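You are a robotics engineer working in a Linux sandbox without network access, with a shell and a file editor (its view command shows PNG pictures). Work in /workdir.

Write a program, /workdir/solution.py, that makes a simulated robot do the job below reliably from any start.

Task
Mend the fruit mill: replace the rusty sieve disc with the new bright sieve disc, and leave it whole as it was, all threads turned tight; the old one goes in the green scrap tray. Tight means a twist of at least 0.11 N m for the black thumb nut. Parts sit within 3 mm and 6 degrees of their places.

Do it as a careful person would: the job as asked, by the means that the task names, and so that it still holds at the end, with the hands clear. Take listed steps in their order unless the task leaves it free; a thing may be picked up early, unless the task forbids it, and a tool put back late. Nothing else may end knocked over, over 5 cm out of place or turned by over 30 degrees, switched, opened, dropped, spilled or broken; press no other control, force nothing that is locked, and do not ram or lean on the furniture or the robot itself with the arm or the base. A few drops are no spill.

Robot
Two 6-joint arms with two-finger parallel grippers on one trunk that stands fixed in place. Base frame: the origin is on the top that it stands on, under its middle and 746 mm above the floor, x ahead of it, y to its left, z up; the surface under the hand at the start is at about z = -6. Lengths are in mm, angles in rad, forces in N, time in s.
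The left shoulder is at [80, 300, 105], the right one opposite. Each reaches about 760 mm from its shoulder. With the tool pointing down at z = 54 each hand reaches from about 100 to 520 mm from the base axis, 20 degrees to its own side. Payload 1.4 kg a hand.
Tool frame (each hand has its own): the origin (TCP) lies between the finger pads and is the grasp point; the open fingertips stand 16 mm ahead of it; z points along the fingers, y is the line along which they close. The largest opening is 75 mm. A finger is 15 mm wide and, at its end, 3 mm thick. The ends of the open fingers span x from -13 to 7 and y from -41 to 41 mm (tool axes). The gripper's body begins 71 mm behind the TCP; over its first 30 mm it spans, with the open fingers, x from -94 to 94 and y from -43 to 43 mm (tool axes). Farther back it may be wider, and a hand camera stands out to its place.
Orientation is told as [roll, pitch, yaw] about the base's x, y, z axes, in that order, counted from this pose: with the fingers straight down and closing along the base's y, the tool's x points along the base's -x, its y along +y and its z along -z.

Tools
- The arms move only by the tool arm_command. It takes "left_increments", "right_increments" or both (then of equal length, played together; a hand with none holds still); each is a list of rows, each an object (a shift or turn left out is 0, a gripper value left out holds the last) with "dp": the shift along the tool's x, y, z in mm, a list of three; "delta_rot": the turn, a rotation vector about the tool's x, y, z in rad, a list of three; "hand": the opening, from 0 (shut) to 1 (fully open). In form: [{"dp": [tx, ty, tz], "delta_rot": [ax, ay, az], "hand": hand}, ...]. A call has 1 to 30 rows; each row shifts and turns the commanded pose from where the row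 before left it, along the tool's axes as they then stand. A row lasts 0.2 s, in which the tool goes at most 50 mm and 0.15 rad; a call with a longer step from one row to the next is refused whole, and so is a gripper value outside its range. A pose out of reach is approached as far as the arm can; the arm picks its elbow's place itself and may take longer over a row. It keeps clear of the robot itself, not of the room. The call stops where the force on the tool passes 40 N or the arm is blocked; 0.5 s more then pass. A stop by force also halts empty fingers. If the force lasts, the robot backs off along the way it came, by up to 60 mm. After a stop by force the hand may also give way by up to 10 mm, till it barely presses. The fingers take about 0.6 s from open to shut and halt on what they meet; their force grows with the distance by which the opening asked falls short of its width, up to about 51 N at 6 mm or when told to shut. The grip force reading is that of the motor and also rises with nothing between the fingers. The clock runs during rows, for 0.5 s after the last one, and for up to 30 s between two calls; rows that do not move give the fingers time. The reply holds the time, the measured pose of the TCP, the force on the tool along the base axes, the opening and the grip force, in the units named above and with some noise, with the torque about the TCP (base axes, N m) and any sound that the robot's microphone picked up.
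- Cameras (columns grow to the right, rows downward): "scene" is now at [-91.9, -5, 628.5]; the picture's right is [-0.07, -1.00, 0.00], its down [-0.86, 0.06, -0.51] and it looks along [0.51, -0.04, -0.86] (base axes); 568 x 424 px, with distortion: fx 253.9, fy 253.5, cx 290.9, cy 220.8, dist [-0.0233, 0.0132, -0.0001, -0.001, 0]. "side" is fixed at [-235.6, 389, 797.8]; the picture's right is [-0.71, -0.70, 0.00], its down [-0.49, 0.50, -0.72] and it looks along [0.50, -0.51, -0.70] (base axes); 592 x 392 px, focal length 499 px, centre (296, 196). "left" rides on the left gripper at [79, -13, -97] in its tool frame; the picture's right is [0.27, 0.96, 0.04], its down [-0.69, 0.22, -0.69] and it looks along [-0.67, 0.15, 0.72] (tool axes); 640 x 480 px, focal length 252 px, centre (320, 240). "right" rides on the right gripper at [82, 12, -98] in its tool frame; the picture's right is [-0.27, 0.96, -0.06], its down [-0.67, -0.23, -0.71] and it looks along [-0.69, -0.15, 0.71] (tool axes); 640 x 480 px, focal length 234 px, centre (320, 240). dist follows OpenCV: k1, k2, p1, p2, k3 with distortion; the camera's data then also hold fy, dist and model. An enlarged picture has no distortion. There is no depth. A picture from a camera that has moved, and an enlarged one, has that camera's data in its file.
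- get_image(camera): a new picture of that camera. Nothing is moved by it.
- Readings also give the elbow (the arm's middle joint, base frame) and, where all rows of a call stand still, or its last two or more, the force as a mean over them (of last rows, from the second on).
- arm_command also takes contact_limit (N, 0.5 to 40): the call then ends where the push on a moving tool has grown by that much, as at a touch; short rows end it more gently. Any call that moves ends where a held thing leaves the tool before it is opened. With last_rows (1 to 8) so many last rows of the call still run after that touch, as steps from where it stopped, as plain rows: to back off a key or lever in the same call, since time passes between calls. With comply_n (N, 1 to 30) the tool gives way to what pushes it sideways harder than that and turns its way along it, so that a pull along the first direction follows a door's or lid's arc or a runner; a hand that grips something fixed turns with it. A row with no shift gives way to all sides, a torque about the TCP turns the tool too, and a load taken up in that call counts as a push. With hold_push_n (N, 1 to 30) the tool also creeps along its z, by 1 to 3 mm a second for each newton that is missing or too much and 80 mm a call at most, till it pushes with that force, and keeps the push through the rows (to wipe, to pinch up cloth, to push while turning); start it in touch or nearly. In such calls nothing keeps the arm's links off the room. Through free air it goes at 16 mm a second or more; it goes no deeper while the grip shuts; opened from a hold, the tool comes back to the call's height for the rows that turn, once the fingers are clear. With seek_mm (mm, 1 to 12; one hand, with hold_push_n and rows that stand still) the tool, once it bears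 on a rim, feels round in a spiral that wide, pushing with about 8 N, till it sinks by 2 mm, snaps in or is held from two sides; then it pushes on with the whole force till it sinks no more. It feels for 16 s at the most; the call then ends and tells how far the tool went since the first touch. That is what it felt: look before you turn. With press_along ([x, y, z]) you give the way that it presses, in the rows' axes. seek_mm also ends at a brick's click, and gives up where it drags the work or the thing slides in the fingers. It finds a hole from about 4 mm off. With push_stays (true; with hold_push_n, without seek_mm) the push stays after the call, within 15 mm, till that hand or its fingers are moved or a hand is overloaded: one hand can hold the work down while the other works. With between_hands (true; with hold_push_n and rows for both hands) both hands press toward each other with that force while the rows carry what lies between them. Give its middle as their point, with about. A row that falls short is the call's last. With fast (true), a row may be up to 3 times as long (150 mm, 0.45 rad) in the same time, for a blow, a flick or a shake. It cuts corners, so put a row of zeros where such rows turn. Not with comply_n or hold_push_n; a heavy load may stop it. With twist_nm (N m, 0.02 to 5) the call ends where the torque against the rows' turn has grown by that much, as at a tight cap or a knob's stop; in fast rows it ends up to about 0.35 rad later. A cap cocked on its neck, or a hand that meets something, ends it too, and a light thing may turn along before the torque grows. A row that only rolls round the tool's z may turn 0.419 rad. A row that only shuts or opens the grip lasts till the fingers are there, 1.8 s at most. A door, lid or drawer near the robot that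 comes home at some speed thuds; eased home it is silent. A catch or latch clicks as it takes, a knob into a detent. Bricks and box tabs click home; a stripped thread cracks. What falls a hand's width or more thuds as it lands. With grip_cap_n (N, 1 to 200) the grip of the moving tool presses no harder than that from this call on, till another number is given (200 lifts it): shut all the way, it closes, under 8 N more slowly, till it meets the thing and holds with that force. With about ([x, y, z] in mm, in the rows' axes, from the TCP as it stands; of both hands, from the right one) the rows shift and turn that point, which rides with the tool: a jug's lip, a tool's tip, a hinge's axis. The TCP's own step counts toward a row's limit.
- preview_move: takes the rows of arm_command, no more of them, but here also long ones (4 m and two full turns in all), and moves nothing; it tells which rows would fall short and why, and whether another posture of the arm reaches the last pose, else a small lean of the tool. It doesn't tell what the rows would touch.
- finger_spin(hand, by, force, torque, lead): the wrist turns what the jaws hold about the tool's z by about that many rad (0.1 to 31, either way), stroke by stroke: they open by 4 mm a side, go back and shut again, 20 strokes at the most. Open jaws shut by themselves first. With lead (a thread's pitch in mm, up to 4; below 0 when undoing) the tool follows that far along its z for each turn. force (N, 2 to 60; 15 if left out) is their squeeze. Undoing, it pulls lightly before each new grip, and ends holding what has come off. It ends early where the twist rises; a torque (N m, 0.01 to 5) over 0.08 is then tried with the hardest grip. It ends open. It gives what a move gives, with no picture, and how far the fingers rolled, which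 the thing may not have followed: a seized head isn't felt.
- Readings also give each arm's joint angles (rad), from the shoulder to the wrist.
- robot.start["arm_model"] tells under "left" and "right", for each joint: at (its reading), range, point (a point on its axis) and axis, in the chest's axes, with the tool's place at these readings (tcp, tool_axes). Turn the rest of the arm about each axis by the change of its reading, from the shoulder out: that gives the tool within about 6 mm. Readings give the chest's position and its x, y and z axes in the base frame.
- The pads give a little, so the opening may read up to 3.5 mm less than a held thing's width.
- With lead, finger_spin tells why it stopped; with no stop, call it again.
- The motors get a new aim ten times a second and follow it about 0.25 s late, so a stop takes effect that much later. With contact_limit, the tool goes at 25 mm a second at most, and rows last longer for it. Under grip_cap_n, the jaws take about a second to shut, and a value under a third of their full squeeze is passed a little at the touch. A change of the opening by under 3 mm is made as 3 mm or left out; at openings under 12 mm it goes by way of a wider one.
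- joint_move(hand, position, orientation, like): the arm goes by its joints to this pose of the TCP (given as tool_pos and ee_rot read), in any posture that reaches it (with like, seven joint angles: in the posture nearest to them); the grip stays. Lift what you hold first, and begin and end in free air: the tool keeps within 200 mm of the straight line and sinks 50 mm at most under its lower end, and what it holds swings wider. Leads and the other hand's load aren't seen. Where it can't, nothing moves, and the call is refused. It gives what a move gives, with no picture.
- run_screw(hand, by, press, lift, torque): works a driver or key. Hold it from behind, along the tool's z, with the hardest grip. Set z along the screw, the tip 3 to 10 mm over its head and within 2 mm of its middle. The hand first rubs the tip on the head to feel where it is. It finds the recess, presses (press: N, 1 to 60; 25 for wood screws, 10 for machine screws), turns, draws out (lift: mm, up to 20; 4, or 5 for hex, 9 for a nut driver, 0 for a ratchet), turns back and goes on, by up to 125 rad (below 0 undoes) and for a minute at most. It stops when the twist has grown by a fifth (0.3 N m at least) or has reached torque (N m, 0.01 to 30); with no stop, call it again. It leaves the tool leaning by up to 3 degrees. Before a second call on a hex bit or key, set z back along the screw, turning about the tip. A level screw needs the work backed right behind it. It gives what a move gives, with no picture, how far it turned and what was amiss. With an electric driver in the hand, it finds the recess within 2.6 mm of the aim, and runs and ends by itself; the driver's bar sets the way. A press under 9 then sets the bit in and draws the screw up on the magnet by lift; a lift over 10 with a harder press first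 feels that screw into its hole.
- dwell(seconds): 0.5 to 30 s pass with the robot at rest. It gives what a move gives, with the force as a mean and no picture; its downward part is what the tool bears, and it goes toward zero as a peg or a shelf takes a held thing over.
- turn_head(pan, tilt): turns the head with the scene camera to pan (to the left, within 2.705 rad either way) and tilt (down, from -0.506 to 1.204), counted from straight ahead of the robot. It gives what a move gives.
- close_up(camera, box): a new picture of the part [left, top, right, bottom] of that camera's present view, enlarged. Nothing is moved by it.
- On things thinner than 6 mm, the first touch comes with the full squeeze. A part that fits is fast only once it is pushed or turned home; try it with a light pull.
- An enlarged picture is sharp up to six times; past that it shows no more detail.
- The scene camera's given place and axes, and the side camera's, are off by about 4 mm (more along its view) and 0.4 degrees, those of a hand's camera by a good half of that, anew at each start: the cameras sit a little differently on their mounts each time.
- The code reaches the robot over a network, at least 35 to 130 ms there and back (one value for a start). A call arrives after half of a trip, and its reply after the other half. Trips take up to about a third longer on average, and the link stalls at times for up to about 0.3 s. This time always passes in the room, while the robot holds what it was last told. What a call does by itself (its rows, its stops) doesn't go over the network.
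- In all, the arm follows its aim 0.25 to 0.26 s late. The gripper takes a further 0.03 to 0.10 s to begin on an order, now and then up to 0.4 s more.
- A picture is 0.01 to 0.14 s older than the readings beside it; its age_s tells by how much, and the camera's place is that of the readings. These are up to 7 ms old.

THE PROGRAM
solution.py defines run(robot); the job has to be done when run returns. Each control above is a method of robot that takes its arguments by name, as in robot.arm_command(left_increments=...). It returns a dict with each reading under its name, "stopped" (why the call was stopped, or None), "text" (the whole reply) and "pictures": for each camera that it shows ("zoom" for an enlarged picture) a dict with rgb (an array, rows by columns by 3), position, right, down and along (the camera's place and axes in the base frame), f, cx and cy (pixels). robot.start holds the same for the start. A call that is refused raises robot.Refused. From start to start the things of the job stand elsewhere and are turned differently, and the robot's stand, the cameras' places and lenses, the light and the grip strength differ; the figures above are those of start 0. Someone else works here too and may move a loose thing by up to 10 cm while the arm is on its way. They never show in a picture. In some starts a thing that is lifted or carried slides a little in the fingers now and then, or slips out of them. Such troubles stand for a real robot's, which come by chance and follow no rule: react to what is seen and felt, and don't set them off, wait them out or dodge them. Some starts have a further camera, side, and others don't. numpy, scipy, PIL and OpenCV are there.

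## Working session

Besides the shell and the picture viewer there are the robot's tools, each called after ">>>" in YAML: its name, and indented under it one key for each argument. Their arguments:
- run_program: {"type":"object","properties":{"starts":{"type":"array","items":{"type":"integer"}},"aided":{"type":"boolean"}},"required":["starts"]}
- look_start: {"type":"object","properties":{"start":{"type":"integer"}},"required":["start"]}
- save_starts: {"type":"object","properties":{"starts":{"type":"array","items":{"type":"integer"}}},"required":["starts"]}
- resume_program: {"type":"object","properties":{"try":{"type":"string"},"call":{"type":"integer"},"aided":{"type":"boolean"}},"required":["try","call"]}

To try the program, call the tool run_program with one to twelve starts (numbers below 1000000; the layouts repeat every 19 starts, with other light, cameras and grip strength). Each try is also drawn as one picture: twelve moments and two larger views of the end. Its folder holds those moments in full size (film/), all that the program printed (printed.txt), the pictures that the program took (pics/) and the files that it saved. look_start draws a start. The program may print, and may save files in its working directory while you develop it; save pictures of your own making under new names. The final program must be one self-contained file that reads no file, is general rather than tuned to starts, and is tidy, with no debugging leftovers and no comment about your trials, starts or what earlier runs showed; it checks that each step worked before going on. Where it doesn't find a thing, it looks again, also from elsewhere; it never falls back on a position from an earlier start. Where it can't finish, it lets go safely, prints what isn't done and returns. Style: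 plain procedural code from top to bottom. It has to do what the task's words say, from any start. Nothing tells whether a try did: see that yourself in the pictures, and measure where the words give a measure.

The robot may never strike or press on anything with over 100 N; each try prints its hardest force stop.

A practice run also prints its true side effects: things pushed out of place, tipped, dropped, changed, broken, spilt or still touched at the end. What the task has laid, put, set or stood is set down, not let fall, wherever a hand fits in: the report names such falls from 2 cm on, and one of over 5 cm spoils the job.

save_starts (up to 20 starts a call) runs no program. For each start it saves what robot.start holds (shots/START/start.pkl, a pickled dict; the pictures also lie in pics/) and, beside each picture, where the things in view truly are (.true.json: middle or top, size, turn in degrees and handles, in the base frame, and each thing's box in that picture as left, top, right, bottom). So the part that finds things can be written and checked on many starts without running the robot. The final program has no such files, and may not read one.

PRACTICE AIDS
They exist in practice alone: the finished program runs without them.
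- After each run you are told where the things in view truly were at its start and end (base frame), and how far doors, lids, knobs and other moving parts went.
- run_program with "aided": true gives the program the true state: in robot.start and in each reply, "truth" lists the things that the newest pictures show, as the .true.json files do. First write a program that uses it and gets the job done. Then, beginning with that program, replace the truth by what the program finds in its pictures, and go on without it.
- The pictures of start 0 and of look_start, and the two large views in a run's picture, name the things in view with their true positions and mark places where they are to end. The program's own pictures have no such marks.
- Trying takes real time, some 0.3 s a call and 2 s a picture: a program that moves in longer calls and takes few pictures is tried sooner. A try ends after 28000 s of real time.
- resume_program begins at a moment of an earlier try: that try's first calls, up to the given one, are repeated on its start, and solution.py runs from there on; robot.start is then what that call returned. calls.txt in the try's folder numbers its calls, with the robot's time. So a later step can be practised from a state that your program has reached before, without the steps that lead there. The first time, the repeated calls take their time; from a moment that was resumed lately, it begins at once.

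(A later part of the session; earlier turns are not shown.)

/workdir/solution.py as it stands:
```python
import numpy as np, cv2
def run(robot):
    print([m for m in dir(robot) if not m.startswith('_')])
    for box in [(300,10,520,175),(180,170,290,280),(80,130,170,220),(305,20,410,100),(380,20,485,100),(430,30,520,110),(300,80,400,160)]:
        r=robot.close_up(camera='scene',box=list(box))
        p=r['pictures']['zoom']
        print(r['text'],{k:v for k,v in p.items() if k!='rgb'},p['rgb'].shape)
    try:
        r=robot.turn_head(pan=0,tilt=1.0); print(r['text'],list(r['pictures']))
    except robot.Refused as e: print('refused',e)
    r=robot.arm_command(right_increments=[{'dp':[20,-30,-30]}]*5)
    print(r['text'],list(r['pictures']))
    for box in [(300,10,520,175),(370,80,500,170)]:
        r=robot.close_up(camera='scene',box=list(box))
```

```bash
cd /workdir; ls -R runs/002_start1; head -c 1500 runs/002_start1/printed.txt; cat runs/002_start1/calls.txt
python3 -c "
import cv2,glob,numpy as np
fs=sorted(glob.glob('runs/002_start1/pics/*zoom*.png'))
print(fs)
ims=[cv2.resize(cv2.imread(f),(568,424)) for f in fs]
cv2.imwrite('dev/z.png',np.vstack([np.hstack(ims[i:i+3]) for i in (0,3,6)]))
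"
```

```text
runs/002_start1:
calls.txt
film
film.png
pics
printed.txt
solution.py

runs/002_start1/film:
00_0s.png
01_0s.png
02_0s.png
03_0s.png
04_0s.png
05_0s.png
06_3s.png
07_3s.png
08_3s.png
09_3s.png
10_3s.png
11_3s.png

runs/002_start1/pics:
000_left.json
000_left.png
000_right.json
000_right.png
000_scene.json
000_scene.png
000_side.json
000_side.png
001_zoom.json
001_zoom.png
002_zoom.json
002_zoom.png
003_zoom.json
003_zoom.png
004_zoom.json
004_zoom.png
005_zoom.json
005_zoom.png
006_zoom.json
006_zoom.png
007_zoom.json
007_zoom.png
009_zoom.json
009_zoom.png
010_zoom.json
010_zoom.png
['Refused', 'start']
2.52 times; it has an f, cx and cy of its own {'position': array([ -94.4, -139. , 1106.4]), 'right': array([ 0.2577, -0.9662,  0.    ]), 'down': array([-0.9007, -0.2402, -0.362 ]), 'along': array([ 0.3498,  0.0933, -0.9322]), 'f': 1301.2, 'cx': -79.7, 'cy': 521.9, 'age_s': 0.056} (421, 568, 3)
3.82 times; it has an f, cx and cy of its own {'position': array([ -94.4, -139. , 1106.4]), 'right': array([ 0.2577, -0.9662,  0.    ]), 'down': array([-0.9007, -0.2402, -0.362 ]), 'along': array([ 0.3498,  0.0933, -0.9322]), 'f': 1975.3, 'cx': 406.6, 'cy': 172.5, 'age_s': 0.04} (421, 568, 3)
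4.65 times; it has an f, cx and cy of its own {'position': array([ -94.4, -139. , 1106.4]), 'right': array([ 0.2577, -0.9662,  0.    ]), 'down': array([-0.9007, -0.2402, -0.362 ]), 'along': array([ 0.3498,  0.0933, -0.9322]), 'f': 2405.9, 'cx': 947.9, 'cy': 397.7, 'age_s': 0.038} (421, 568, 3)
5.20 times; it has an f, cx and cy of its own {'position': array([ -94.4, -139. , 1106.4]), 'right': array([ 0.2577, -0.9662,  0.    ]), 'down': array([-0.9007, -0.2402, -0.362 ]), 'along': array([ 0.3498,  0.0933, -0.9322]), 'f': 2688.7, 'cx': -189.3, 'cy': 1020.5, 'age_s': 0.032} (421, 568, 3)
5.17 times; it has an f, cx and cy of its own {'position': array([ -94.4, -139. , 1106.4]), 'right': array([ 0.2577, -0.9662,  0.    ]), 'down': array([-0.9007, -0.2402, -0.362 ]), 'along': array([ 0.3498,  0.0933, -0.9322]), 'f': 2671.5, 'cx': -577.5, 'cy': 1017.2, 'age_s': 0.049} (421, 568, 3)
51 0.1 s close_up
2 0.2 s close_up
3 0.4 s close_up
4 0.5 s close_up
5 0.7 s close_up
6 0.8 s close_up
7 1.0 s close_up
8 2.2 s arm_command
9 2.3 s close_up
10 2.5 s close_up
['runs/002_start1/pics/001_zoom.png', 'runs/002_start1/pics/002_zoom.png', 'runs/002_start1/pics/003_zoom.png', 'runs/002_start1/pics/004_zoom.png', 'runs/002_start1/pics/005_zoom.png', 'runs/002_start1/pics/006_zoom.png', 'runs/002_start1/pics/007_zoom.png', 'runs/002_start1/pics/009_zoom.png', 'runs/002_start1/pics/010_zoom.png']
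```

View /workdir/dev/z.png

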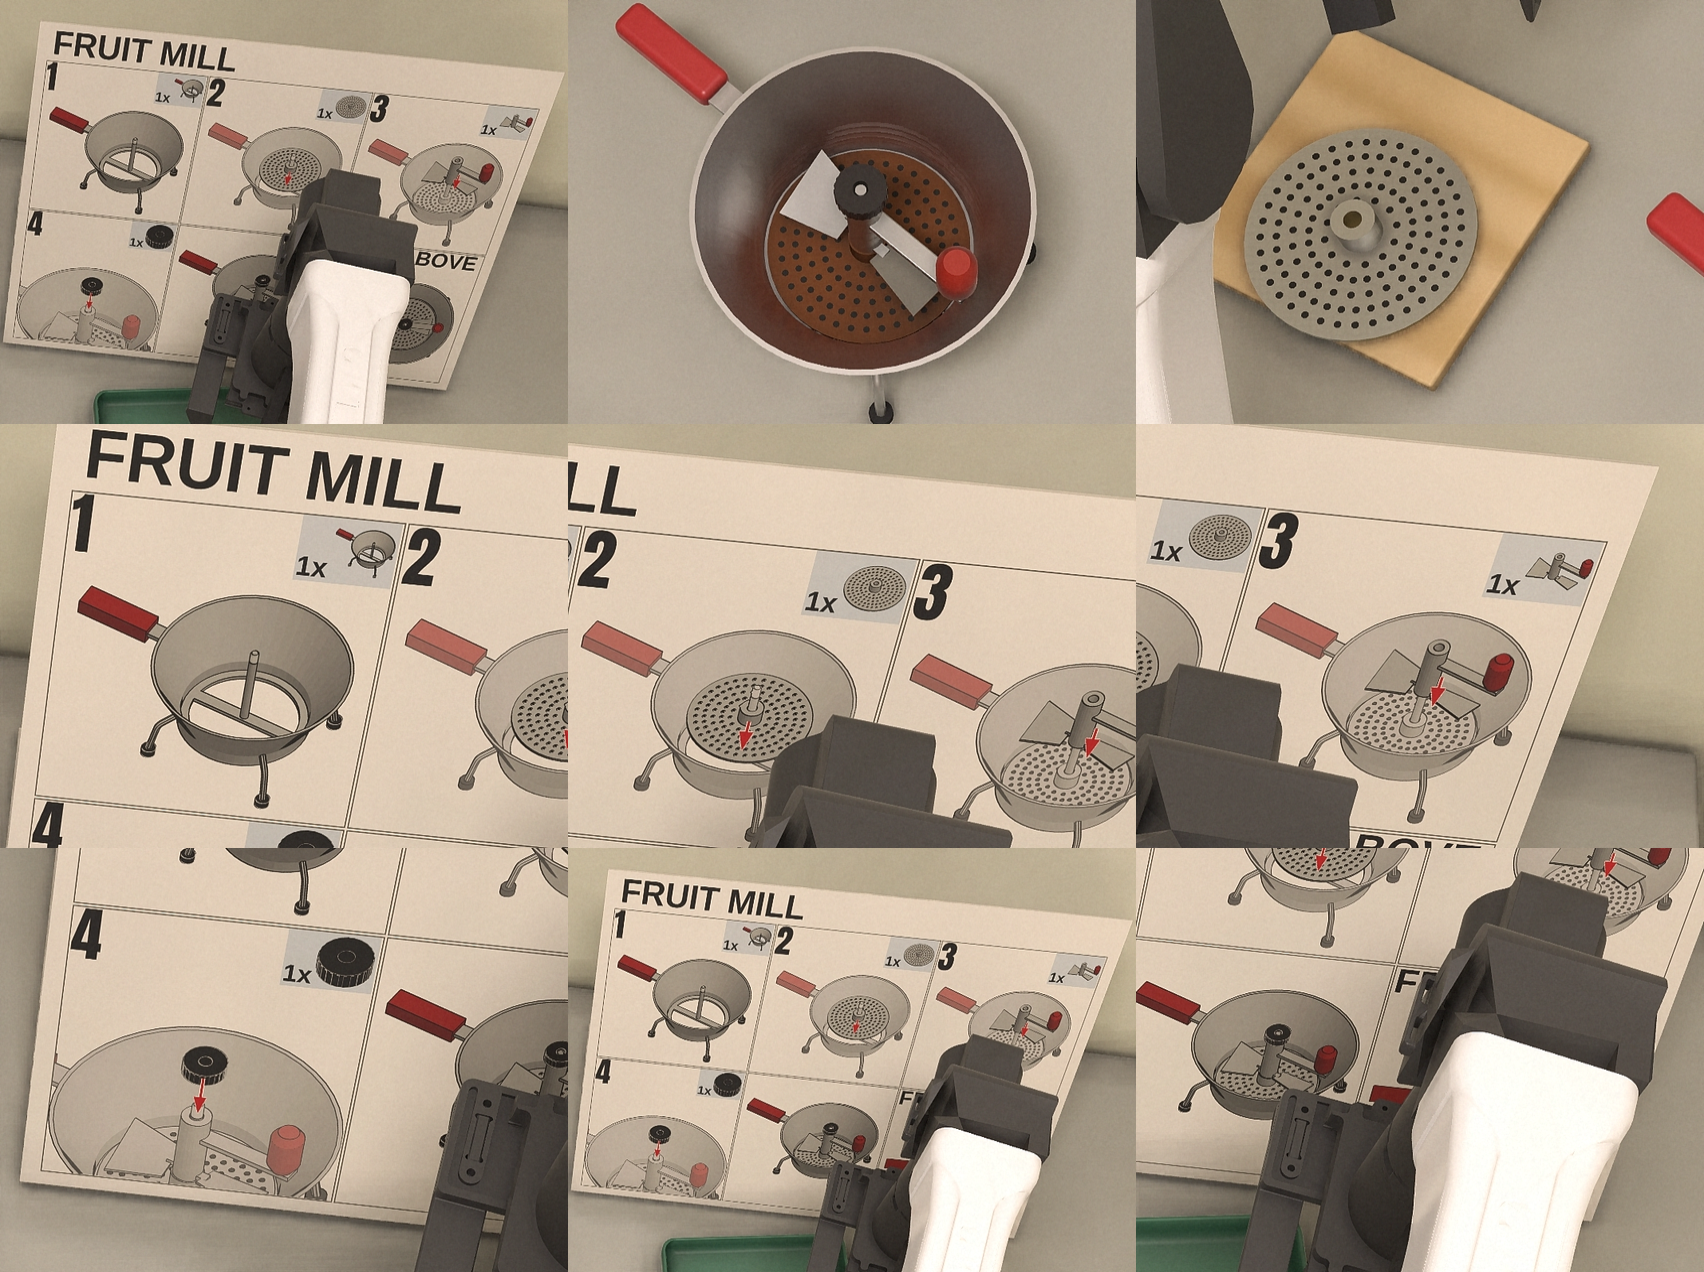

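```bash
cd /workdir; cat > dev/kin.py <<'E'
import numpy as np, pickle
from scipy.spatial.transform import Rotation as Rot
R0=np.diag([-1.,1,-1])
def rot(v): return Rot.from_rotvec(v).as_matrix()
def rpy2R(e): return Rot.from_euler('xyz',e).as_matrix()@R0
def R2rpy(R): return Rot.from_matrix(R@R0).as_euler('xyz')
J=[0,1,3,4,5,6]
def fk(m,q,frames=False):
    R=np.eye(3);t=np.array([0,0,105.]);P=[];A=[]
    for k,j in enumerate(J):
        a=np.array(m['axis'][j]);a=a/np.linalg.norm(a);p=np.array(m['point'][j])
        P.append(R@p+t);A.append(R@a)
        r=rot(a*(q[k]-m['at'][j]))
        t=t+R@(p-r@p);R=R@r
    T=np.array(m['tool_axes']).T
    u,s,v=np.linalg.svd(T);T=u@v
    out=R@np.array(m['tcp'])+t,R@T
    return out+(np.array(P),np.array(A)) if frames else out
def ik(m,p,R,q0=None):
    q=np.array([m['at'][j] for j in J]) if q0 is None else np.array(q0,float)
    for i in range(60):
        pp,RR,P,A=fk(m,q,True)
        e=np.r_[p-pp,200*Rot.from_matrix(R@RR.T).as_rotvec()]
        if np.abs(e).max()<1e-3: break
        Jm=np.vstack([np.cross(A,pp-P).T,200*A.T])
        d=np.linalg.solve(Jm.T@Jm+25*np.eye(6),Jm.T@e)
        q+=d*min(1,0.4/np.abs(d).max())
    rg=np.array([m['range'][j] for j in J])
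    return q,np.abs(e).max(),np.minimum(q-rg[:,0],rg[:,1]-q)
if __name__=='__main__':
    np.set_printoptions(precision=3,suppress=True,linewidth=200)
    d=pickle.load(open('shots/1/start.pkl','rb'))
    for s in (0,1,5):
      d=pickle.load(open(f'shots/{s}/start.pkl','rb'))
      for h in('left','right'):
        m=d['arm_model'][h]
        q=np.array([0,0,np.pi/2,np.pi/2,np.pi/2,0])
        p,R,P,A=fk(m,q,True)
        print(h,p,R2rpy(R),P.ravel())
    m=d['arm_model']['right']
    print('max z by radius (rows) and outward tilt deg (cols)')
    tl=[0,5,10,15,20,30,40]
    print('    ',tl)
    for r in range(200,560,30):
        row=[]
        for t in tl:
            R=rot([0,-np.radians(t),0])@R0
            best=None;q=None
            for z in range(0,420,5):
                q,e,mg=ik(m,np.array([60+r,-300,z]),R,q)
                if e<0.1 and mg.min()>0: best=z
                elif e>0.1: q=None
            row.append(best)
        print(r,row)
E
python3 dev/kin.py
```

```text
left [281.023 300.066 188.735] [0. 0. 0.] [ 60.    300.     64.1    80.001 299.999 105.     80.033 300.013 369.066 325.001 300.02  429.042 364.463 300.003 355.046 325.018 300.044 319.731]
right [ 280.998 -299.95   188.712] [0. 0. 0.] [  60.    -300.      64.1     80.001 -299.978  105.      80.07  -300.017  369.008  325.007 -299.957  428.993  364.496 -299.996  355.018  325.05  -300.033  319.673]
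left [280.986 300.04  188.762] [-0.  0.  0.] [ 60.    300.     64.1    80.001 299.999 105.     80.021 300.017 369.056 324.937 300.023 429.032 364.446 300.007 355.01  324.976 299.986 319.723]
right [ 281.006 -299.969  188.723] [0. 0. 0.] [  60.    -300.      64.1     80.001 -300.009  105.      79.98  -300.008  369.03   325.029 -299.939  429.017  364.487 -300.039  355.075  324.982 -299.959  319.698]
left [280.94  300.033 188.708] [ 0.  0. -0.] [ 60.    300.     64.1    80.001 300.009 105.     79.998 299.999 369.029 325.027 299.937 428.973 364.548 299.935 354.965 324.96  299.982 319.747]
right [ 281.004 -300.001  188.746] [-0. -0. -0.] [  60.    -300.      64.1     80.001 -299.947  105.      80.015 -299.991  369.005  324.956 -300.035  429.018  364.546 -300.012  354.997  325.038 -300.05   319.691]
max z by radius (rows) and outward tilt deg (cols)
     [0, 5, 10, 15, 20, 30, 40]
200 [175, 195, 210, 230, 245, 290, 335]
230 [180, 195, 215, 235, 255, 295, 345]
260 [175, 195, 215, 235, 260, 305, 350]
290 [170, 190, 215, 235, 260, 305, 350]
320 [160, 185, 205, 230, 255, 305, 350]
350 [145, 170, 195, 225, 250, 300, 345]
380 [125, 155, 185, 210, 235, 290, 340]
410 [100, 135, 165, 195, 220, 275, 325]
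440 [65, 105, 140, 170, 200, 260, 310]
470 [5, 60, 100, 140, 175, 235, 290]
500 [None, None, 45, 95, 135, 200, 260]
530 [None, None, None, 20, 80, 160, 230]
```

```bash
cd /workdir; cat > dev/lib0.py <<'E'
import numpy as np, cv2, pickle
from scipy.spatial.transform import Rotation as Rot
np.set_printoptions(precision=2,suppress=True,linewidth=220)
R0=np.diag([-1.,1,-1])
def rot(v): return Rot.from_rotvec(v).as_matrix()
def rpy2R(e): return Rot.from_euler('xyz',e).as_matrix()@R0
def R2rpy(R): return Rot.from_matrix(R@R0).as_euler('xyz')
def rv(R): return Rot.from_matrix(R).as_rotvec()
def ori(yaw,tilt): return rot([0,0,yaw])@rot([0,-tilt,0])@R0
BASE={'left':np.array([60,300.]),'right':np.array([60,-300.])}
def az(h,p): d=np.array(p[:2])-BASE[h]; return np.arctan2(d[1],d[0])
def pose(r,h): return np.array(r[h+'_tool_pos']),rpy2R(r[h+'_ee_rot'])
def tr(r,name):
    for t in r['truth'] if isinstance(r['truth'],list) else r['truth']['things']:
        if name in t['name']: return t
def show(r,h,tag=''):
    print(tag,'t',r['time'],'p',r[h+'_tool_pos'],'e',r[h+'_ee_rot'],'F',r[h+'_wrist_force'],'T',r[h+'_ft_torque'],'w',r[h+'_gripper_width'],r[h+'_grip_force'],'q',r[h+'_joint angles'],r['stopped'] or '')
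def jm(robot,h,p,R):
    r=robot.joint_move(hand=h,position=[float(v) for v in p],orientation=[float(v) for v in R2rpy(R)])
    return r
E
cat > dev/e1.py <<'E'
def run(robot):
    s=robot.start
    print(str(s['truth'])[:600])
    nut=np.array(tr(s,'nut')['centre'])
    for h in ('left','right'):
        a=az(h,nut); u=np.array([np.cos(a),np.sin(a),0])
        p=nut-u*130+[0,0,70]; R=ori(a,0.3)
        r=jm(robot,h,p,R); print('want',p,R2rpy(R)); show(r,h,'jm'); print(r['text'][-400:])
        r=robot.dwell(seconds=1); show(r,h,'dwell')
    for h in ('left','right'):
        r=robot.get_image(camera=h); print(list(r), r['text'][:300])
        r=robot.close_up(camera=h,box=[160,60,480,300])
    robot.get_image(camera='scene'); robot.get_image(camera='side')
    robot.close_up(camera='scene',box=[120,60,400,280])
    robot.close_up(camera='side',box=[150,60,450,260])
    h='right'
    for ax in range(3):
        for d in [1]*6+[-1]*12+[1]*6:
            dp=[0,0,0];dp[ax]=d
            r=robot.arm_command(right_increments=[{'dp':dp}]); show(r,h,str(dp))
E
cat dev/lib0.py dev/e1.py > solution.py
```

```text
(no output)
```

>>> run_program:
  starts: [1]
  aided: true

```text
start 1: the program ran to its end; ended at 69 s after 84 calls; force stops 0; side effects: none; picture: runs/003_start1/film.png
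truly, at the start (base frame, mm): steel fruit mill middle [261.0, 45.0, 59.0], turned -116.0 degrees; bright sieve disc middle [304.0, 334.0, 14.0], turned 88.0 degrees; paddle crank middle [237.0, -5.0, 84.0], turned -116.0 degrees; black thumb nut middle [243.0, 7.0, 117.0], turned -116.0 degrees; rusty sieve disc middle [243.0, 7.0, 39.0], turned -116.0 degrees; scrap top [419.0, -267.0, 0.0], turned -73.0 degrees; green scrap tray middle [419.0, -267.0, 7.0], turned -73.0 degrees; sieve board middle [325.0, 330.0, 0.0], turned -102.0 degrees; fruit mill leaflet middle [636.0, -262.0, 128.0], turned -82.0 degrees
truly, at the end (base frame, mm): steel fruit mill middle [261.0, 45.0, 59.0], turned -116.0 degrees; bright sieve disc middle [304.0, 334.0, 14.0], turned 88.0 degrees; paddle crank middle [237.0, -5.0, 84.0], turned -116.0 degrees; black thumb nut middle [243.0, 7.0, 117.0], turned -116.0 degrees; rusty sieve disc middle [243.0, 7.0, 39.0], turned -116.0 degrees; scrap top [419.0, -267.0, 0.0], turned -73.0 degrees; sieve board middle [325.0, 330.0, 0.0], turned -102.0 degrees; green scrap tray middle [419.0, -267.0, 7.0], turned -73.0 degrees
, 1.037] F [2.3, 0.1, -0.8] T [0.04, 0.0, 0.07] w 75.0 0.0 q [1.026, -0.237, 0.0, 1.791, 1.297, 1.569, -0.01] 
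[0, 0, -1] t 57.6 p [178.8, -104.3, 183.3] e [-0.002, -0.291, 1.037] F [2.1, -0.2, -0.5] T [0.05, -0.04, 0.05] w 75.0 0.0 q [1.026, -0.237, 0.0, 1.791, 1.297, 1.569, -0.01] 
[0, 0, -1] t 58.5 p [178.8, -104.3, 183.3] e [-0.002, -0.291, 1.037] F [0.9, -1.1, -1.9] T [0.03, -0.07, 0.04] w 75.0 0.1 q [1.025, -0.237, 0.0, 1.789, 1.297, 1.569, -0.01] 
[0, 0, -1] t 59.3 p [178.0, -104.0, 183.1] e [0.0, -0.292, 1.039] F [1.9, -1.9, -2.9] T [0.05, -0.02, 0.07] w 75.0 0.0 q [1.028, -0.237, 0.0, 1.791, 1.299, 1.569, -0.009] 
[0, 0, -1] t 60.2 p [177.8, -104.9, 183.0] e [0.0, -0.288, 1.038] F [0.9, -1.4, -3.3] T [0.07, -0.09, 0.07] w 75.0 0.1 q [1.028, -0.237, 0.0, 1.789, 1.3, 1.569, -0.009] 
[0, 0, -1] t 61.0 p [177.5, -105.3, 184.1] e [0.0, -0.288, 1.037] F [1.0, -1.5, -3.1] T [0.04, -0.02, 0.06] w 75.0 0.1 q [1.03, -0.237, 0.0, 1.785, 1.306, 1.569, -0.009] 
[0, 0, -1] t 61.9 p [177.1, -105.1, 184.9] e [0.0, -0.288, 1.038] F [1.1, -2.7, -2.8] T [0.05, -0.03, 0.07] w 75.0 0.0 q [1.03, -0.237, 0.0, 1.782, 1.309, 1.569, -0.007] 
[0, 0, -1] t 62.7 p [177.0, -105.6, 185.8] e [0.0, -0.286, 1.037] F [1.1, -1.7, -3.1] T [0.03, -0.02, 0.05] w 75.0 0.1 q [1.03, -0.237, 0.0, 1.778, 1.312, 1.569, -0.007] 
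[0, 0, -1] t 63.6 p [176.8, -105.6, 186.5] e [0.0, -0.286, 1.037] F [0.2, -0.9, -4.4] T [0.08, -0.03, 0.06] w 75.0 0.2 q [1.03, -0.237, 0.0, 1.775, 1.316, 1.569, -0.007] 
[0, 0, 1] t 64.4 p [176.8, -105.7, 186.6] e [0.0, -0.286, 1.037] F [0.1, 0.4, -3.4] T [0.05, -0.01, 0.05] w 75.0 0.1 q [1.03, -0.237, 0.0, 1.775, 1.316, 1.569, -0.007] 
[0, 0, 1] t 65.3 p [176.7, -105.6, 186.6] e [0.0, -0.286, 1.037] F [1.7, 0.2, -0.2] T [0.03, 0.0, 0.07] w 75.0 0.1 q [1.03, -0.237, 0.0, 1.775, 1.316, 1.569, -0.007] 
[0, 0, 1] t 66.1 p [176.7, -105.5, 186.5] e [0.0, -0.286, 1.037] F [1.0, -0.4, -1.2] T [-0.01, -0.01, 0.02] w 75.0 0.1 q [1.03, -0.237, 0.0, 1.775, 1.316, 1.569, -0.007] 
[0, 0, 1] t 67.0 p [176.7, -105.5, 186.5] e [0.0, -0.286, 1.037] F [2.2, 0.3, -0.5] T [-0.02, -0.01, 0.04] w 75.0 0.1 q [1.03, -0.237, 0.0, 1.775, 1.316, 1.569, -0.007] 
[0, 0, 1] t 67.8 p [176.9, -105.6, 186.5] e [0.0, -0.286, 1.037] F [1.7, 1.4, 2.0] T [-0.04, 0.01, 0.04] w 75.0 0.1 q [1.028, -0.237, 0.0, 1.775, 1.316, 1.569, -0.007] 
[0, 0, 1] t 68.7 p [176.8, -105.5, 186.5] e [0.0, -0.286, 1.037] F [1.5, 1.4, 2.3] T [-0.06, 0.04, -0.01] w 75.0 0.0 q [1.03, -0.237, 0.0, 1.775, 1.316, 1.569, -0.007]
```

```bash
cd /workdir; cut -c1-200 runs/003_start1/printed.txt | head -75 | sed 's/ T \[[^]]*\]//; s/ w 75.0 0..//' ; ls runs/003_start1/pics/*.png
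cat > dev/mo.py <<'E'
import cv2,sys,numpy as np
def mont(ims,out,n=3,w=568,h=426):
    L=[]
    for im in ims:
        if isinstance(im,str):
            nm=im.split('/')[-1]; im=cv2.imread(im)
        else: nm=''
        s=min(w/im.shape[1],h/im.shape[0]); im=cv2.resize(im,None,fx=s,fy=s,interpolation=cv2.INTER_AREA if s<1 else cv2.INTER_CUBIC)
        c=np.zeros((h,w,3),np.uint8); c[:im.shape[0],:im.shape[1]]=im[:h,:w]
        cv2.putText(c,nm,(4,14),0,0.45,(0,0,255),1); L.append(c)
    while len(L)%n: L.append(np.zeros_like(L[0]))
    cv2.imwrite(out,np.vstack([np.hstack(L[i:i+n]) for i in range(0,len(L),n)]))
if __name__=='__main__':
    n=int(sys.argv[1]); w=int(sys.argv[2]); mont(sys.argv[3:],'/workdir/dev/z.png',n,w,w*3//4)
E
python3 dev/mo.py 3 600 $(ls runs/003_start1/pics/*.png | grep -v 000_)
```

```text
[{'name': 'steel fruit mill', 'centre': [261.0, 45.0, 59.0], 'size': [276.0, 192.0, 126.0], 'yaw': -116.0, 'tilt': 0, 'foot_top_z': [-4.0, 122.0]}, {'name': 'bright sieve disc', 'centre': [304.0, 334.
want [174.13 117.26 187.  ] [ 0.   -0.3  -1.01]
jm t 1.5 p [173.3, 116.8, 189.9] e [-0.008, -0.299, -1.0] F [0.9, 0.0, 3.1] q [1.011, -0.284, 0.0, 1.798, 1.33, 1.566, 0.01] 
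right_tool_pos: [397.3, -293.9, 125.8]
right_ee_rot: [0.01, 0.018, -0.004]
right_wrist_force: [0.3, 0.5, 0.3]
right_ft_torque: [-0.01, 0.0, 0.03]
right_gripper_width: 75.0
right_grip_force: 0.0
right_joint angles: [0.01, 0.447, 0.0, 1.276, 1.435, 1.56, 0.014]
right_elbow: [194.1, -298.0, 343.0]
chest position: [0.1, 0.2, 104.9]
chest axes: [[1.0, 0.0001, 0.0], [-0.0001, 1.0, 0.0], [0.0, 0.0, 1.0]]
dwell t 3.1 p [172.8, 116.5, 189.2] e [-0.009, -0.297, -1.002] F [1.2, -1.5, 3.8] q [1.012, -0.284, 0.0, 1.801, 1.328, 1.564, 0.01] 
want [ 176.44 -104.67  187.  ] [ 0.   -0.3   1.03]
jm t 4.6 p [174.8, -105.3, 189.3] e [0.012, -0.288, 1.042] F [2.2, 1.1, 3.9] q [1.028, -0.239, 0.0, 1.766, 1.326, 1.555, -0.012] 
]
right_tool_pos: [174.8, -105.3, 189.3]
right_ee_rot: [0.012, -0.288, 1.042]
right_wrist_force: [2.2, 1.1, 3.9]
right_ft_torque: [-0.05, 0.04, 0.05]
right_gripper_width: 75.0
right_grip_force: 0.1
right_joint angles: [1.028, -0.239, 0.0, 1.766, 1.326, 1.555, -0.012]
right_elbow: [38.1, -336.0, 362.1]
chest position: [0.1, 0.2, 104.9]
chest axes: [[1.0, 0.0, 0.0], [0.0, 1.0, 0.0], [0.0, 0.0, 1.0]]
dwell t 6.3 p [175.9, -105.1, 188.6] e [0.005, -0.292, 1.042] F [2.5, 1.3, 4.0] q [1.03, -0.239, 0.0, 1.768, 1.319, 1.562, -0.012] 
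['stopped', 'text', 'taken', 'truth', 'pictures'] taken
['stopped', 'text', 'taken', 'truth', 'pictures'] taken
[1, 0, 0] t 8.3 p [175.4, -106.1, 187.1] e [0.005, -0.286, 1.04] F [3.8, 2.3, 3.2] q [1.03, -0.239, 0.0, 1.775, 1.319, 1.562, -0.01] 
[1, 0, 0] t 9.1 p [175.2, -106.8, 186.9] e [0.005, -0.286, 1.04] F [2.3, 1.9, 3.8] q [1.028, -0.243, 0.0, 1.778, 1.319, 1.562, -0.01] 
[1, 0, 0] t 10.0 p [175.2, -106.8, 186.9] e [0.005, -0.286, 1.04] F [1.8, 2.8, 3.2] q [1.028, -0.244, 0.0, 1.778, 1.319, 1.562, -0.01] 
[1, 0, 0] t 10.8 p [174.6, -108.0, 186.8] e [0.005, -0.288, 1.04] F [2.3, 3.3, 3.4] q [1.028, -0.25, 0.0, 1.784, 1.319, 1.562, -0.012] 
[1, 0, 0] t 11.7 p [174.5, -108.5, 186.5] e [0.005, -0.288, 1.04] F [2.3, 3.1, 3.8] q [1.028, -0.251, 0.0, 1.785, 1.319, 1.562, -0.012] 
[1, 0, 0] t 12.5 p [173.8, -109.6, 186.4] e [0.005, -0.288, 1.04] F [2.4, 2.7, 3.6] q [1.028, -0.257, 0.0, 1.791, 1.319, 1.562, -0.012] 
[-1, 0, 0] t 13.4 p [173.8, -109.6, 186.4] e [0.005, -0.288, 1.04] F [1.5, 1.3, 2.0] q [1.028, -0.257, 0.0, 1.791, 1.319, 1.562, -0.012] 
[-1, 0, 0] t 14.2 p [173.7, -109.5, 186.4] e [0.005, -0.288, 1.04] F [0.5, 1.0, 1.6] q [1.028, -0.257, 0.0, 1.791, 1.319, 1.562, -0.012] 
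[-1, 0, 0] t 15.1 p [173.7, -109.4, 186.5] e [0.005, -0.288, 1.04] F [1.0, 0.2, 0.4] q [1.03, -0.255, 0.0, 1.791, 1.319, 1.562, -0.01] 
[-1, 0, 0] t 15.9 p [173.7, -109.4, 186.5] e [0.005, -0.288, 1.04] F [1.1, -0.3, 0.3] q [1.03, -0.255, 0.0, 1.791, 1.319, 1.562, -0.01] 
[-1, 0, 0] t 16.8 p [173.6, -109.3, 186.5] e [0.005, -0.288, 1.04] F [0.9, -2.0, 0.2] q [1.03, -0.255, 0.0, 1.791, 1.319, 1.562, -0.01] 
[-1, 0, 0] t 17.6 p [173.7, -109.3, 186.5] e [0.005, -0.288, 1.04] F [-0.4, -2.4, -1.2] q [1.03, -0.255, 0.0, 1.791, 1.319, 1.562, -0.01] 
[-1, 0, 0] t 18.4 p [173.8, -109.1, 185.6] e [0.005, -0.285, 1.04] F [-0.3, -2.9, -2.5] q [1.03, -0.251, 0.0, 1.789, 1.319, 1.562, -0.01] 
[-1, 0, 0] t 19.3 p [173.6, -108.5, 184.9] e [0.005, -0.281, 1.04] F [-0.3, -3.5, -3.7] q [1.03, -0.248, 0.0, 1.789, 1.319, 1.562, -0.01] 
[-1, 0, 0] t 20.1 p [174.0, -108.4, 184.5] e [0.006, -0.278, 1.04] F [-2.2, -3.8, -3.3] q [1.03, -0.244, 0.0, 1.789, 1.319, 1.562, -0.009] 
[-1, 0, 0] t 21.1 p [174.5, -107.3, 185.2] e [0.006, -0.279, 1.04] F [-0.8, -3.8, -3.8] q [1.031, -0.241, 0.0, 1.784, 1.319, 1.562, -0.009] 
[-1, 0, 0] t 22.0 p [174.6, -107.1, 184.9] e [0.006, -0.278, 1.04] F [-2.0, -4.5, -3.9] q [1.031, -0.237, 0.0, 1.782, 1.319, 1.562, -0.009] 
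[-1, 0, 0] t 22.8 p [175.7, -105.1, 185.8] e [0.006, -0.279, 1.04] F [-1.2, -2.8, -4.4] q [1.031, -0.232, 0.0, 1.775, 1.319, 1.562, -0.009] 
[1, 0, 0] t 23.7 p [175.7, -105.1, 185.8] e [0.006, -0.279, 1.04] F [-1.6, -3.4, -3.4] q [1.031, -0.232, 0.0, 1.775, 1.319, 1.562, -0.009] 
[1, 0, 0] t 24.5 p [175.8, -105.1, 185.7] e [0.006, -0.279, 1.04] F [0.3, -1.7, -1.2] q [1.03, -0.232, 0.0, 1.775, 1.319, 1.562, -0.009] 
[1, 0, 0] t 25.4 p [175.8, -105.1, 185.7] e [0.006, -0.279, 1.04] F [-0.8, -1.1, -1.3] q [1.03, -0.232, 0.0, 1.775, 1.319, 1.562, -0.009] 
[1, 0, 0] t 26.2 p [175.8, -105.2, 185.7] e [0.006, -0.279, 1.04] F [1.2, -0.3, 0.1] q [1.03, -0.232, 0.0, 1.775, 1.319, 1.562, -0.01] 
[1, 0, 0] t 27.1 p [176.0, -105.1, 185.7] e [0.005, -0.281, 1.04] F [1.7, 2.3, 2.7] q [1.03, -0.232, 0.0, 1.775, 1.318, 1.562, -0.01] 
[1, 0, 0] t 27.9 p [176.0, -105.3, 186.0] e [0.005, -0.283, 1.04] F [2.9, 2.5, 2.2] q [1.03, -0.234, 0.0, 1.777, 1.318, 1.562, -0.01] 
[0, 1, 0] t 28.8 p [175.9, -105.1, 186.2] e [0.005, -0.284, 1.04] F [3.2, 2.6, 3.4] q [1.03, -0.236, 0.0, 1.777, 1.318, 1.562, -0.009] 
[0, 1, 0] t 29.7 p [175.8, -105.0, 186.2] e [0.005, -0.285, 1.039] F [4.2, 1.9, 3.0] q [1.031, -0.236, 0.0, 1.777, 1.316, 1.564, -0.007] 
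[0, 1, 0] t 30.6 p [174.2, -104.4, 186.2] e [0.005, -0.285, 1.04] F [2.5, 1.5, 1.6] q [1.038, -0.236, 0.0, 1.777, 1.316, 1.566, 0.0] 
[0, 1, 0] t 31.4 p [172.8, -103.7, 186.0] e [0.005, -0.285, 1.04] F [3.6, 1.7, 2.8] q [1.045, -0.237, 0.0, 1.777, 1.316, 1.567, 0.005] 
[0, 1, 0] t 32.2 p [172.3, -103.5, 186.1] e [0.005, -0.284, 1.038] F [2.4, 1.4, 1.4] q [1.047, -0.237, 0.0, 1.777, 1.316, 1.569, 0.009] 
[0, 1, 0] t 33.1 p [172.0, -103.2, 186.2] e [0.005, -0.284, 1.038] F [2.7, 1.3, 2.7] q [1.051, -0.237, 0.0, 1.777, 1.316, 1.569, 0.01] 
[0, -1, 0] t 34.0 p [172.1, -103.2, 186.2] e [0.005, -0.284, 1.038] F [1.6, 1.3, 0.8] q [1.051, -0.237, 0.0, 1.777, 1.316, 1.569, 0.012] 
[0, -1, 0] t 34.8 p [172.1, -103.2, 186.2] e [0.005, -0.284, 1.038] F [1.1, 0.8, 0.5] q [1.049, -0.237, 0.0, 1.777, 1.316, 1.569, 0.01] 
[0, -1, 0] t 35.7 p [172.5, -103.5, 186.2] e [0.005, -0.285, 1.035] F [0.8, 1.9, 0.6] q [1.047, -0.236, 0.0, 1.777, 1.316, 1.569, 0.01] 
[0, -1, 0] t 36.5 p [172.8, -103.7, 186.2] e [0.005, -0.285, 1.035] F [0.9, 1.8, 1.4] q [1.045, -0.236, 0.0, 1.777, 1.316, 1.569, 0.01] 
[0, -1, 0] t 37.4 p [173.0, -103.8, 186.1] e [0.005, -0.285, 1.033] F [0.4, 2.2, 1.8] q [1.044, -0.236, 0.0, 1.777, 1.316, 1.569, 0.01] 
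[0, -1, 0] t 38.2 p [174.3, -104.1, 186.2] e [0.005, -0.284, 1.032] F [-1.1, 3.6, 1.1] q [1.04, -0.236, 0.0, 1.777, 1.316, 1.569, 0.009] 
[0, -1, 0] t 39.0 p [175.3, -104.7, 186.0] e [0.004, -0.284, 1.032] F [-0.1, 4.1, 1.3] q [1.035, -0.236, 0.0, 1.775, 1.316, 1.569, 0.003] 
[0, -1, 0] t 39.9 p [175.8, -105.0, 186.2] e [0.002, -0.285, 1.032] F [0.0, 2.5, 1.2] q [1.033, -0.234, 0.0, 1.775, 1.318, 1.569, 0.0] 
[0, -1, 0] t 40.7 p [177.7, -106.0, 186.3] e [0.002, -0.284, 1.03] F [0.3, 2.6, 1.9] q [1.025, -0.234, 0.0, 1.775, 1.318, 1.567, -0.005] 
[0, -1, 0] t 41.6 p [178.2, -106.3, 186.3] e [0.0, -0.284, 1.031] F [-0.1, 3.4, 2.3] q [1.023, -0.234, 0.0, 1.775, 1.318, 1.567, -0.009] 
[0, -1, 0] t 42.4 p [179.5, -107.3, 186.3] e [-0.002, -0.284, 1.03] F [0.9, 3.9, 2.6] q [1.016, -0.236, 0.0, 1.775, 1.318, 1.567, -0.014] 
[0, -1, 0] t 43.3 p [180.8, -107.7, 186.4] e [-0.002, -0.285, 1.031] F [0.3, 2.5, 2.5] q [1.012, -0.236, 0.0, 1.775, 1.318, 1.567, -0.019] 
[0, 1, 0] t 44.1 p [181.0, -108.0, 186.5] e [-0.004, -0.285, 1.031] F [0.6, 2.0, 1.0] q [1.011, -0.236, 0.0, 1.775, 1.318, 1.567, -0.021] 
[0, 1, 0] t 45.0 p [180.7, -107.8, 186.5] e [-0.003, -0.284, 1.033] F [0.7, 2.4, 2.3] q [1.012, -0.236, 0.0, 1.775, 1.318, 1.567, -0.021] 
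[0, 1, 0] t 45.8 p [180.1, -107.5, 186.5] e [-0.003, -0.284, 1.035] F [1.0, -0.4, 1.1] q [1.014, -0.236, 0.0, 1.775, 1.318, 1.567, -0.019] 
runs/003_start1/pics/000_left.png
runs/003_start1/pics/000_right.png
runs/003_start1/pics/000_scene.png
runs/003_start1/pics/000_side.png
runs/003_start1/pics/006_left.png
runs/003_start1/pics/007_zoom.png
runs/003_start1/pics/008_right.png
runs/003_start1/pics/009_zoom.png
runs/003_start1/pics/010_scene.png
runs/003_start1/pics/011_side.png
runs/003_start1/pics/012_zoom.png
runs/003_start1/pics/013_zoom.png
```

View /workdir/dev/z.png

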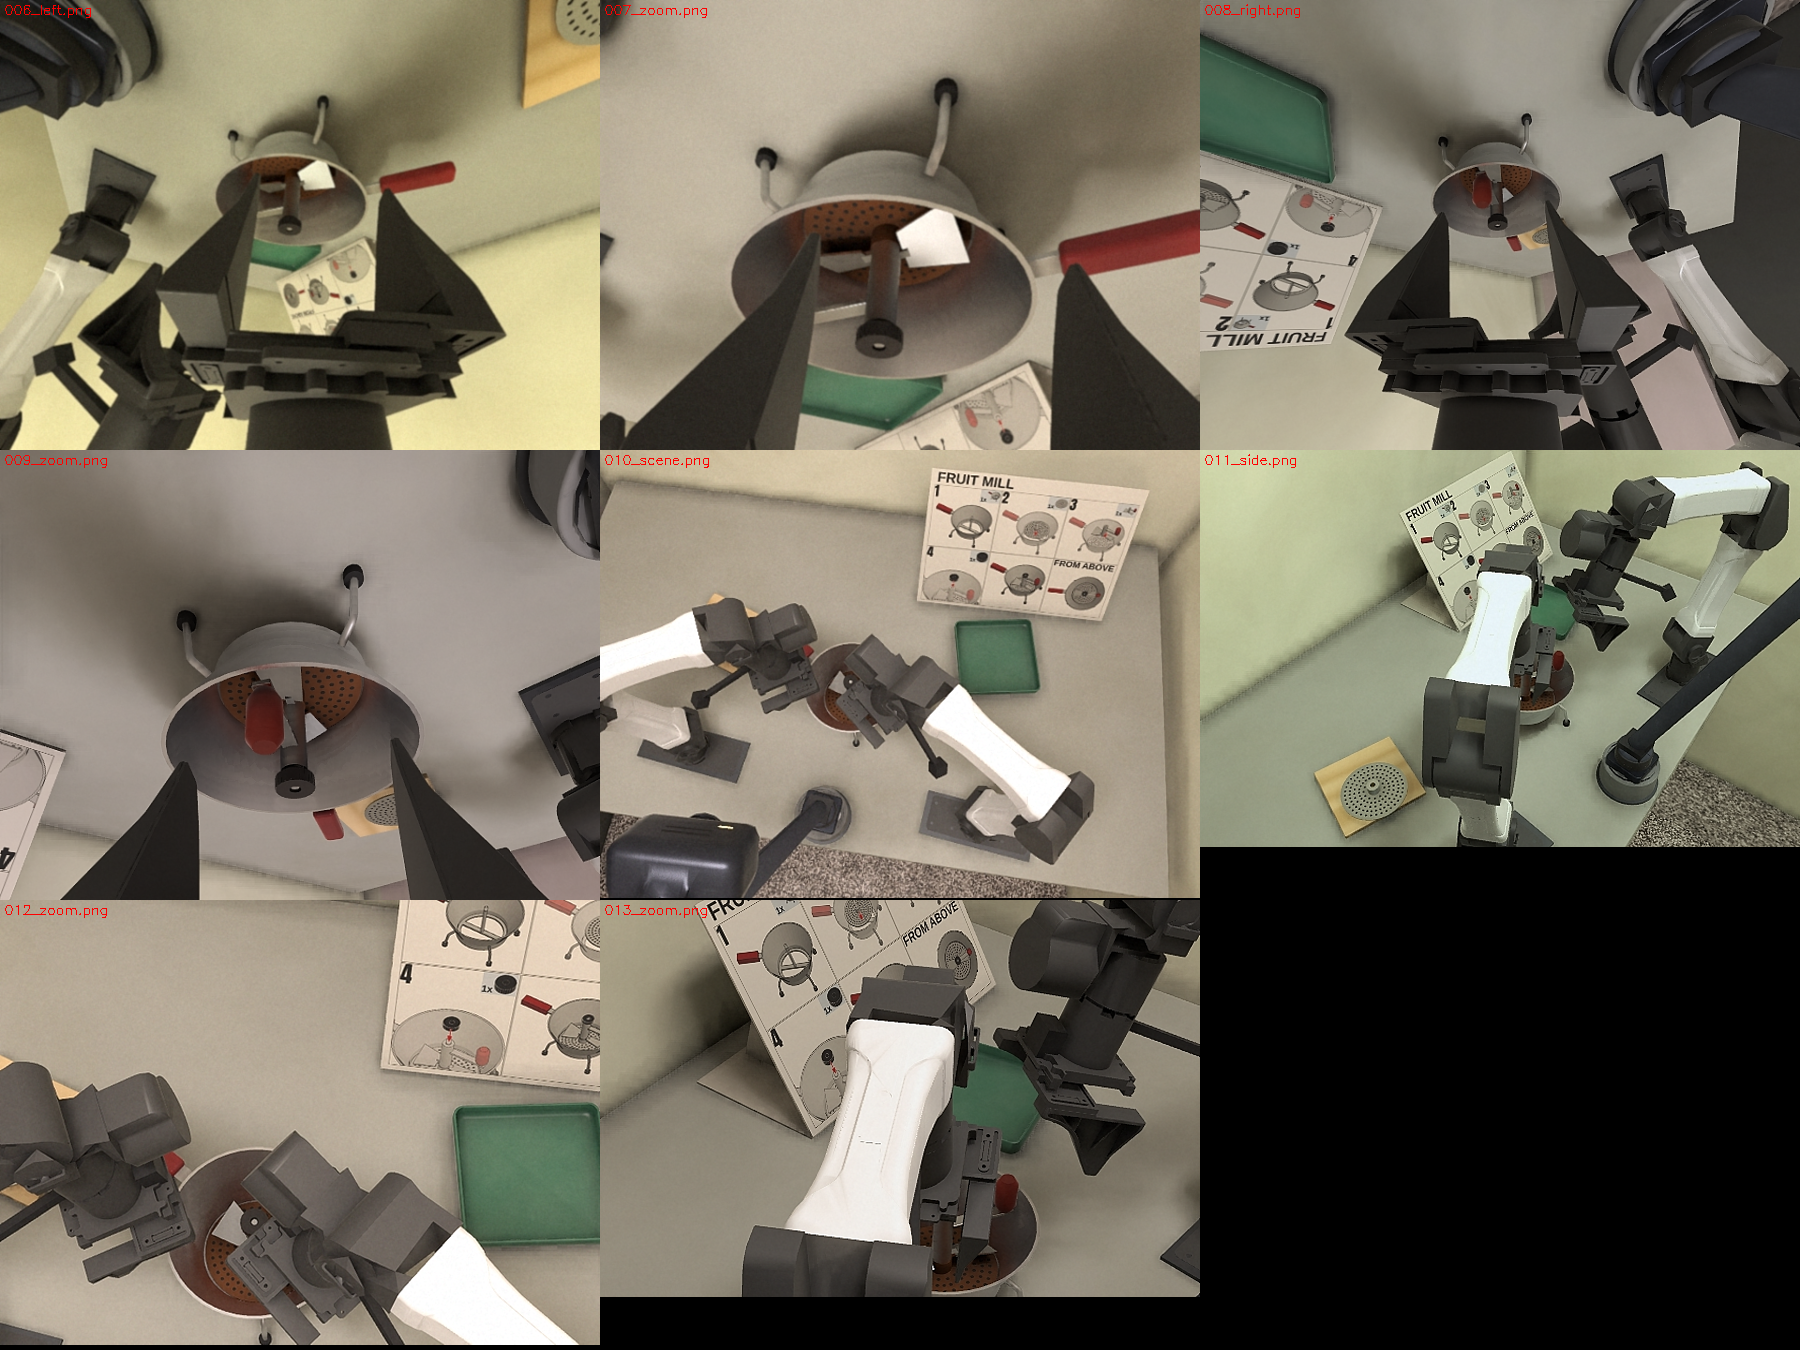

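```bash
cd /workdir; cat >> dev/lib0.py <<'E'
def proj(c,P):
    d=np.asarray(P,float)-c['position']; z=d@c['along']
    return np.stack([c['cx']+c['f']*(d@c['right'])/z, c['cy']+c.get('fy',c['f'])*(d@c['down'])/z],-1)
def zoom(robot,cam,c,P,rad):
    u=proj(c,P); s=c['f']*rad/((np.asarray(P)-c['position'])@c['along'])
    H,W=c['rgb'].shape[:2]; sx=s*W/H
    box=[max(0,u[0]-sx),max(0,u[1]-s),min(W,u[0]+sx),min(H,u[1]+s)]
    return robot.close_up(camera=cam,box=[int(round(b)) for b in box])
E
cat > dev/e2.py <<'E'
def run(robot):
    s=robot.start; c=s['pictures']['scene']
    h='right'; p=np.array([330,-30,330.]); a=az(h,p)
    for roll in (0,np.pi/2):
      R=ori(a,np.pi/2)@rot([0,0,roll])
      r=jm(robot,h,p,R); r=robot.dwell(seconds=1); show(r,h)
      for g in (1,0.3):
        r=robot.arm_command(right_increments=[{'hand':g}]); show(r,h)
        zoom(robot,'scene',c,p-R[:,2]*60,110)
    robot.get_image(camera='right')
    r=robot.arm_command(right_increments=[{'hand':0}]); show(r,h)
    robot.get_image(camera='right')
E
cat dev/lib0.py dev/e2.py > solution.py
```

```text
(no output)
```

>>> run_program:
  starts: [16]
  aided: true

```text
start 16: the program ran to its end; ended at 12 s after 15 calls; force stops 0; side effects: none; picture: runs/004_start16/film.png
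truly, at the start (base frame, mm): steel fruit mill middle [328.0, 9.0, 55.0], turned -89.0 degrees; bright sieve disc middle [346.0, 327.0, 10.0], turned -15.0 degrees; paddle crank middle [329.0, -46.0, 80.0], turned -89.0 degrees; black thumb nut middle [329.0, -33.0, 113.0], turned -89.0 degrees; rusty sieve disc middle [329.0, -33.0, 35.0], turned -89.0 degrees; scrap top [300.0, -306.0, -4.0], turned -60.0 degrees; sieve board middle [340.0, 341.0, -4.0], turned -89.0 degrees; green scrap tray middle [300.0, -306.0, 3.0], turned -60.0 degrees; fruit mill leaflet middle [583.0, -254.0, 125.0], turned -86.0 degrees
truly, at the end (base frame, mm): steel fruit mill middle [328.0, 9.0, 55.0], turned -89.0 degrees; bright sieve disc middle [346.0, 327.0, 10.0], turned -15.0 degrees; paddle crank middle [329.0, -46.0, 80.0], turned -89.0 degrees; black thumb nut middle [329.0, -33.0, 113.0], turned -89.0 degrees; rusty sieve disc middle [329.0, -33.0, 35.0], turned -89.0 degrees; scrap top [300.0, -306.0, -4.0], turned -60.0 degrees; sieve board middle [340.0, 341.0, -4.0], turned -89.0 degrees; fruit mill leaflet middle [583.0, -254.0, 125.0], turned -86.0 degrees; green scrap tray middle [300.0, -306.0, 3.0], turned -60.0 degrees
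solution.py:34: UserWarning: Gimbal lock detected. Setting third angle to zero since it is not possible to uniquely determine all angles.
  r=jm(robot,h,p,R); r=robot.dwell(seconds=1); show(r,h)
 t 3.0 p [329.4, -29.9, 332.0] e [1.094, -1.56, -0.305] F [1.1, 0.6, 3.0] T [-0.04, 0.12, 0.03] w 75.1 0.0 q [0.782, -0.504, 0.0, 2.152, -0.072, 1.564, 0.009] 
 t 3.9 p [329.4, -29.9, 332.0] e [1.094, -1.56, -0.305] F [2.6, 0.3, 2.9] T [-0.03, 0.14, 0.05] w 75.1 0.0 q [0.782, -0.504, 0.0, 2.152, -0.072, 1.564, 0.009] 
 t 5.2 p [329.6, -30.1, 332.0] e [0.956, -1.562, -0.168] F [1.5, 0.4, 2.2] T [-0.02, 0.09, -0.01] w 22.6 0.1 q [0.782, -0.504, 0.0, 2.152, -0.072, 1.562, 0.007] 
 t 8.3 p [328.2, -30.3, 334.9] e [1.574, -0.012, -0.789] F [-1.1, 1.3, 1.8] T [-0.11, 0.02, -0.08] w 22.6 0.0 q [0.59, -0.506, 0.0, 2.323, -0.25, 1.377, 1.56] 
 t 9.6 p [328.2, -30.2, 335.1] e [1.574, -0.011, -0.789] F [-0.8, -0.1, 4.0] T [-0.12, 0.04, 0.0] w 75.1 0.1 q [0.59, -0.506, 0.0, 2.323, -0.251, 1.379, 1.56] 
 t 11.0 p [328.2, -30.2, 335.3] e [1.576, -0.009, -0.789] F [-0.7, -0.2, 3.2] T [-0.11, 0.05, 0.0] w 22.9 0.1 q [0.59, -0.506, 0.0, 2.323, -0.251, 1.379, 1.562] 
 t 12.2 p [328.2, -30.2, 335.4] e [1.576, -0.009, -0.789] F [-1.1, 0.9, 2.8] T [-0.13, 0.06, -0.02] w 0.0 40.2 q [0.59, -0.506, 0.0, 2.323, -0.251, 1.379, 1.562]
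```

```bash
cd /workdir; python3 dev/mo.py 3 600 $(ls runs/004_start16/pics/*.png | grep -v 000_); cat runs/004_start16/pics/*zoom.json | cut -c1-300
```

```text
{"position": [314.9, -34.0, 1141.0], "right": [-0.2694, 0.963, 0.0], "down": [0.9592, 0.2683, -0.0888], "along": [-0.0855, -0.0239, -0.9961], "f": 1550.7, "cx": 340.9, "cy": 141.9, "age_s": 0.041}{"position": [314.9, -34.0, 1141.0], "right": [-0.2694, 0.963, 0.0], "down": [0.9592, 0.2683, -0.0888], 
```

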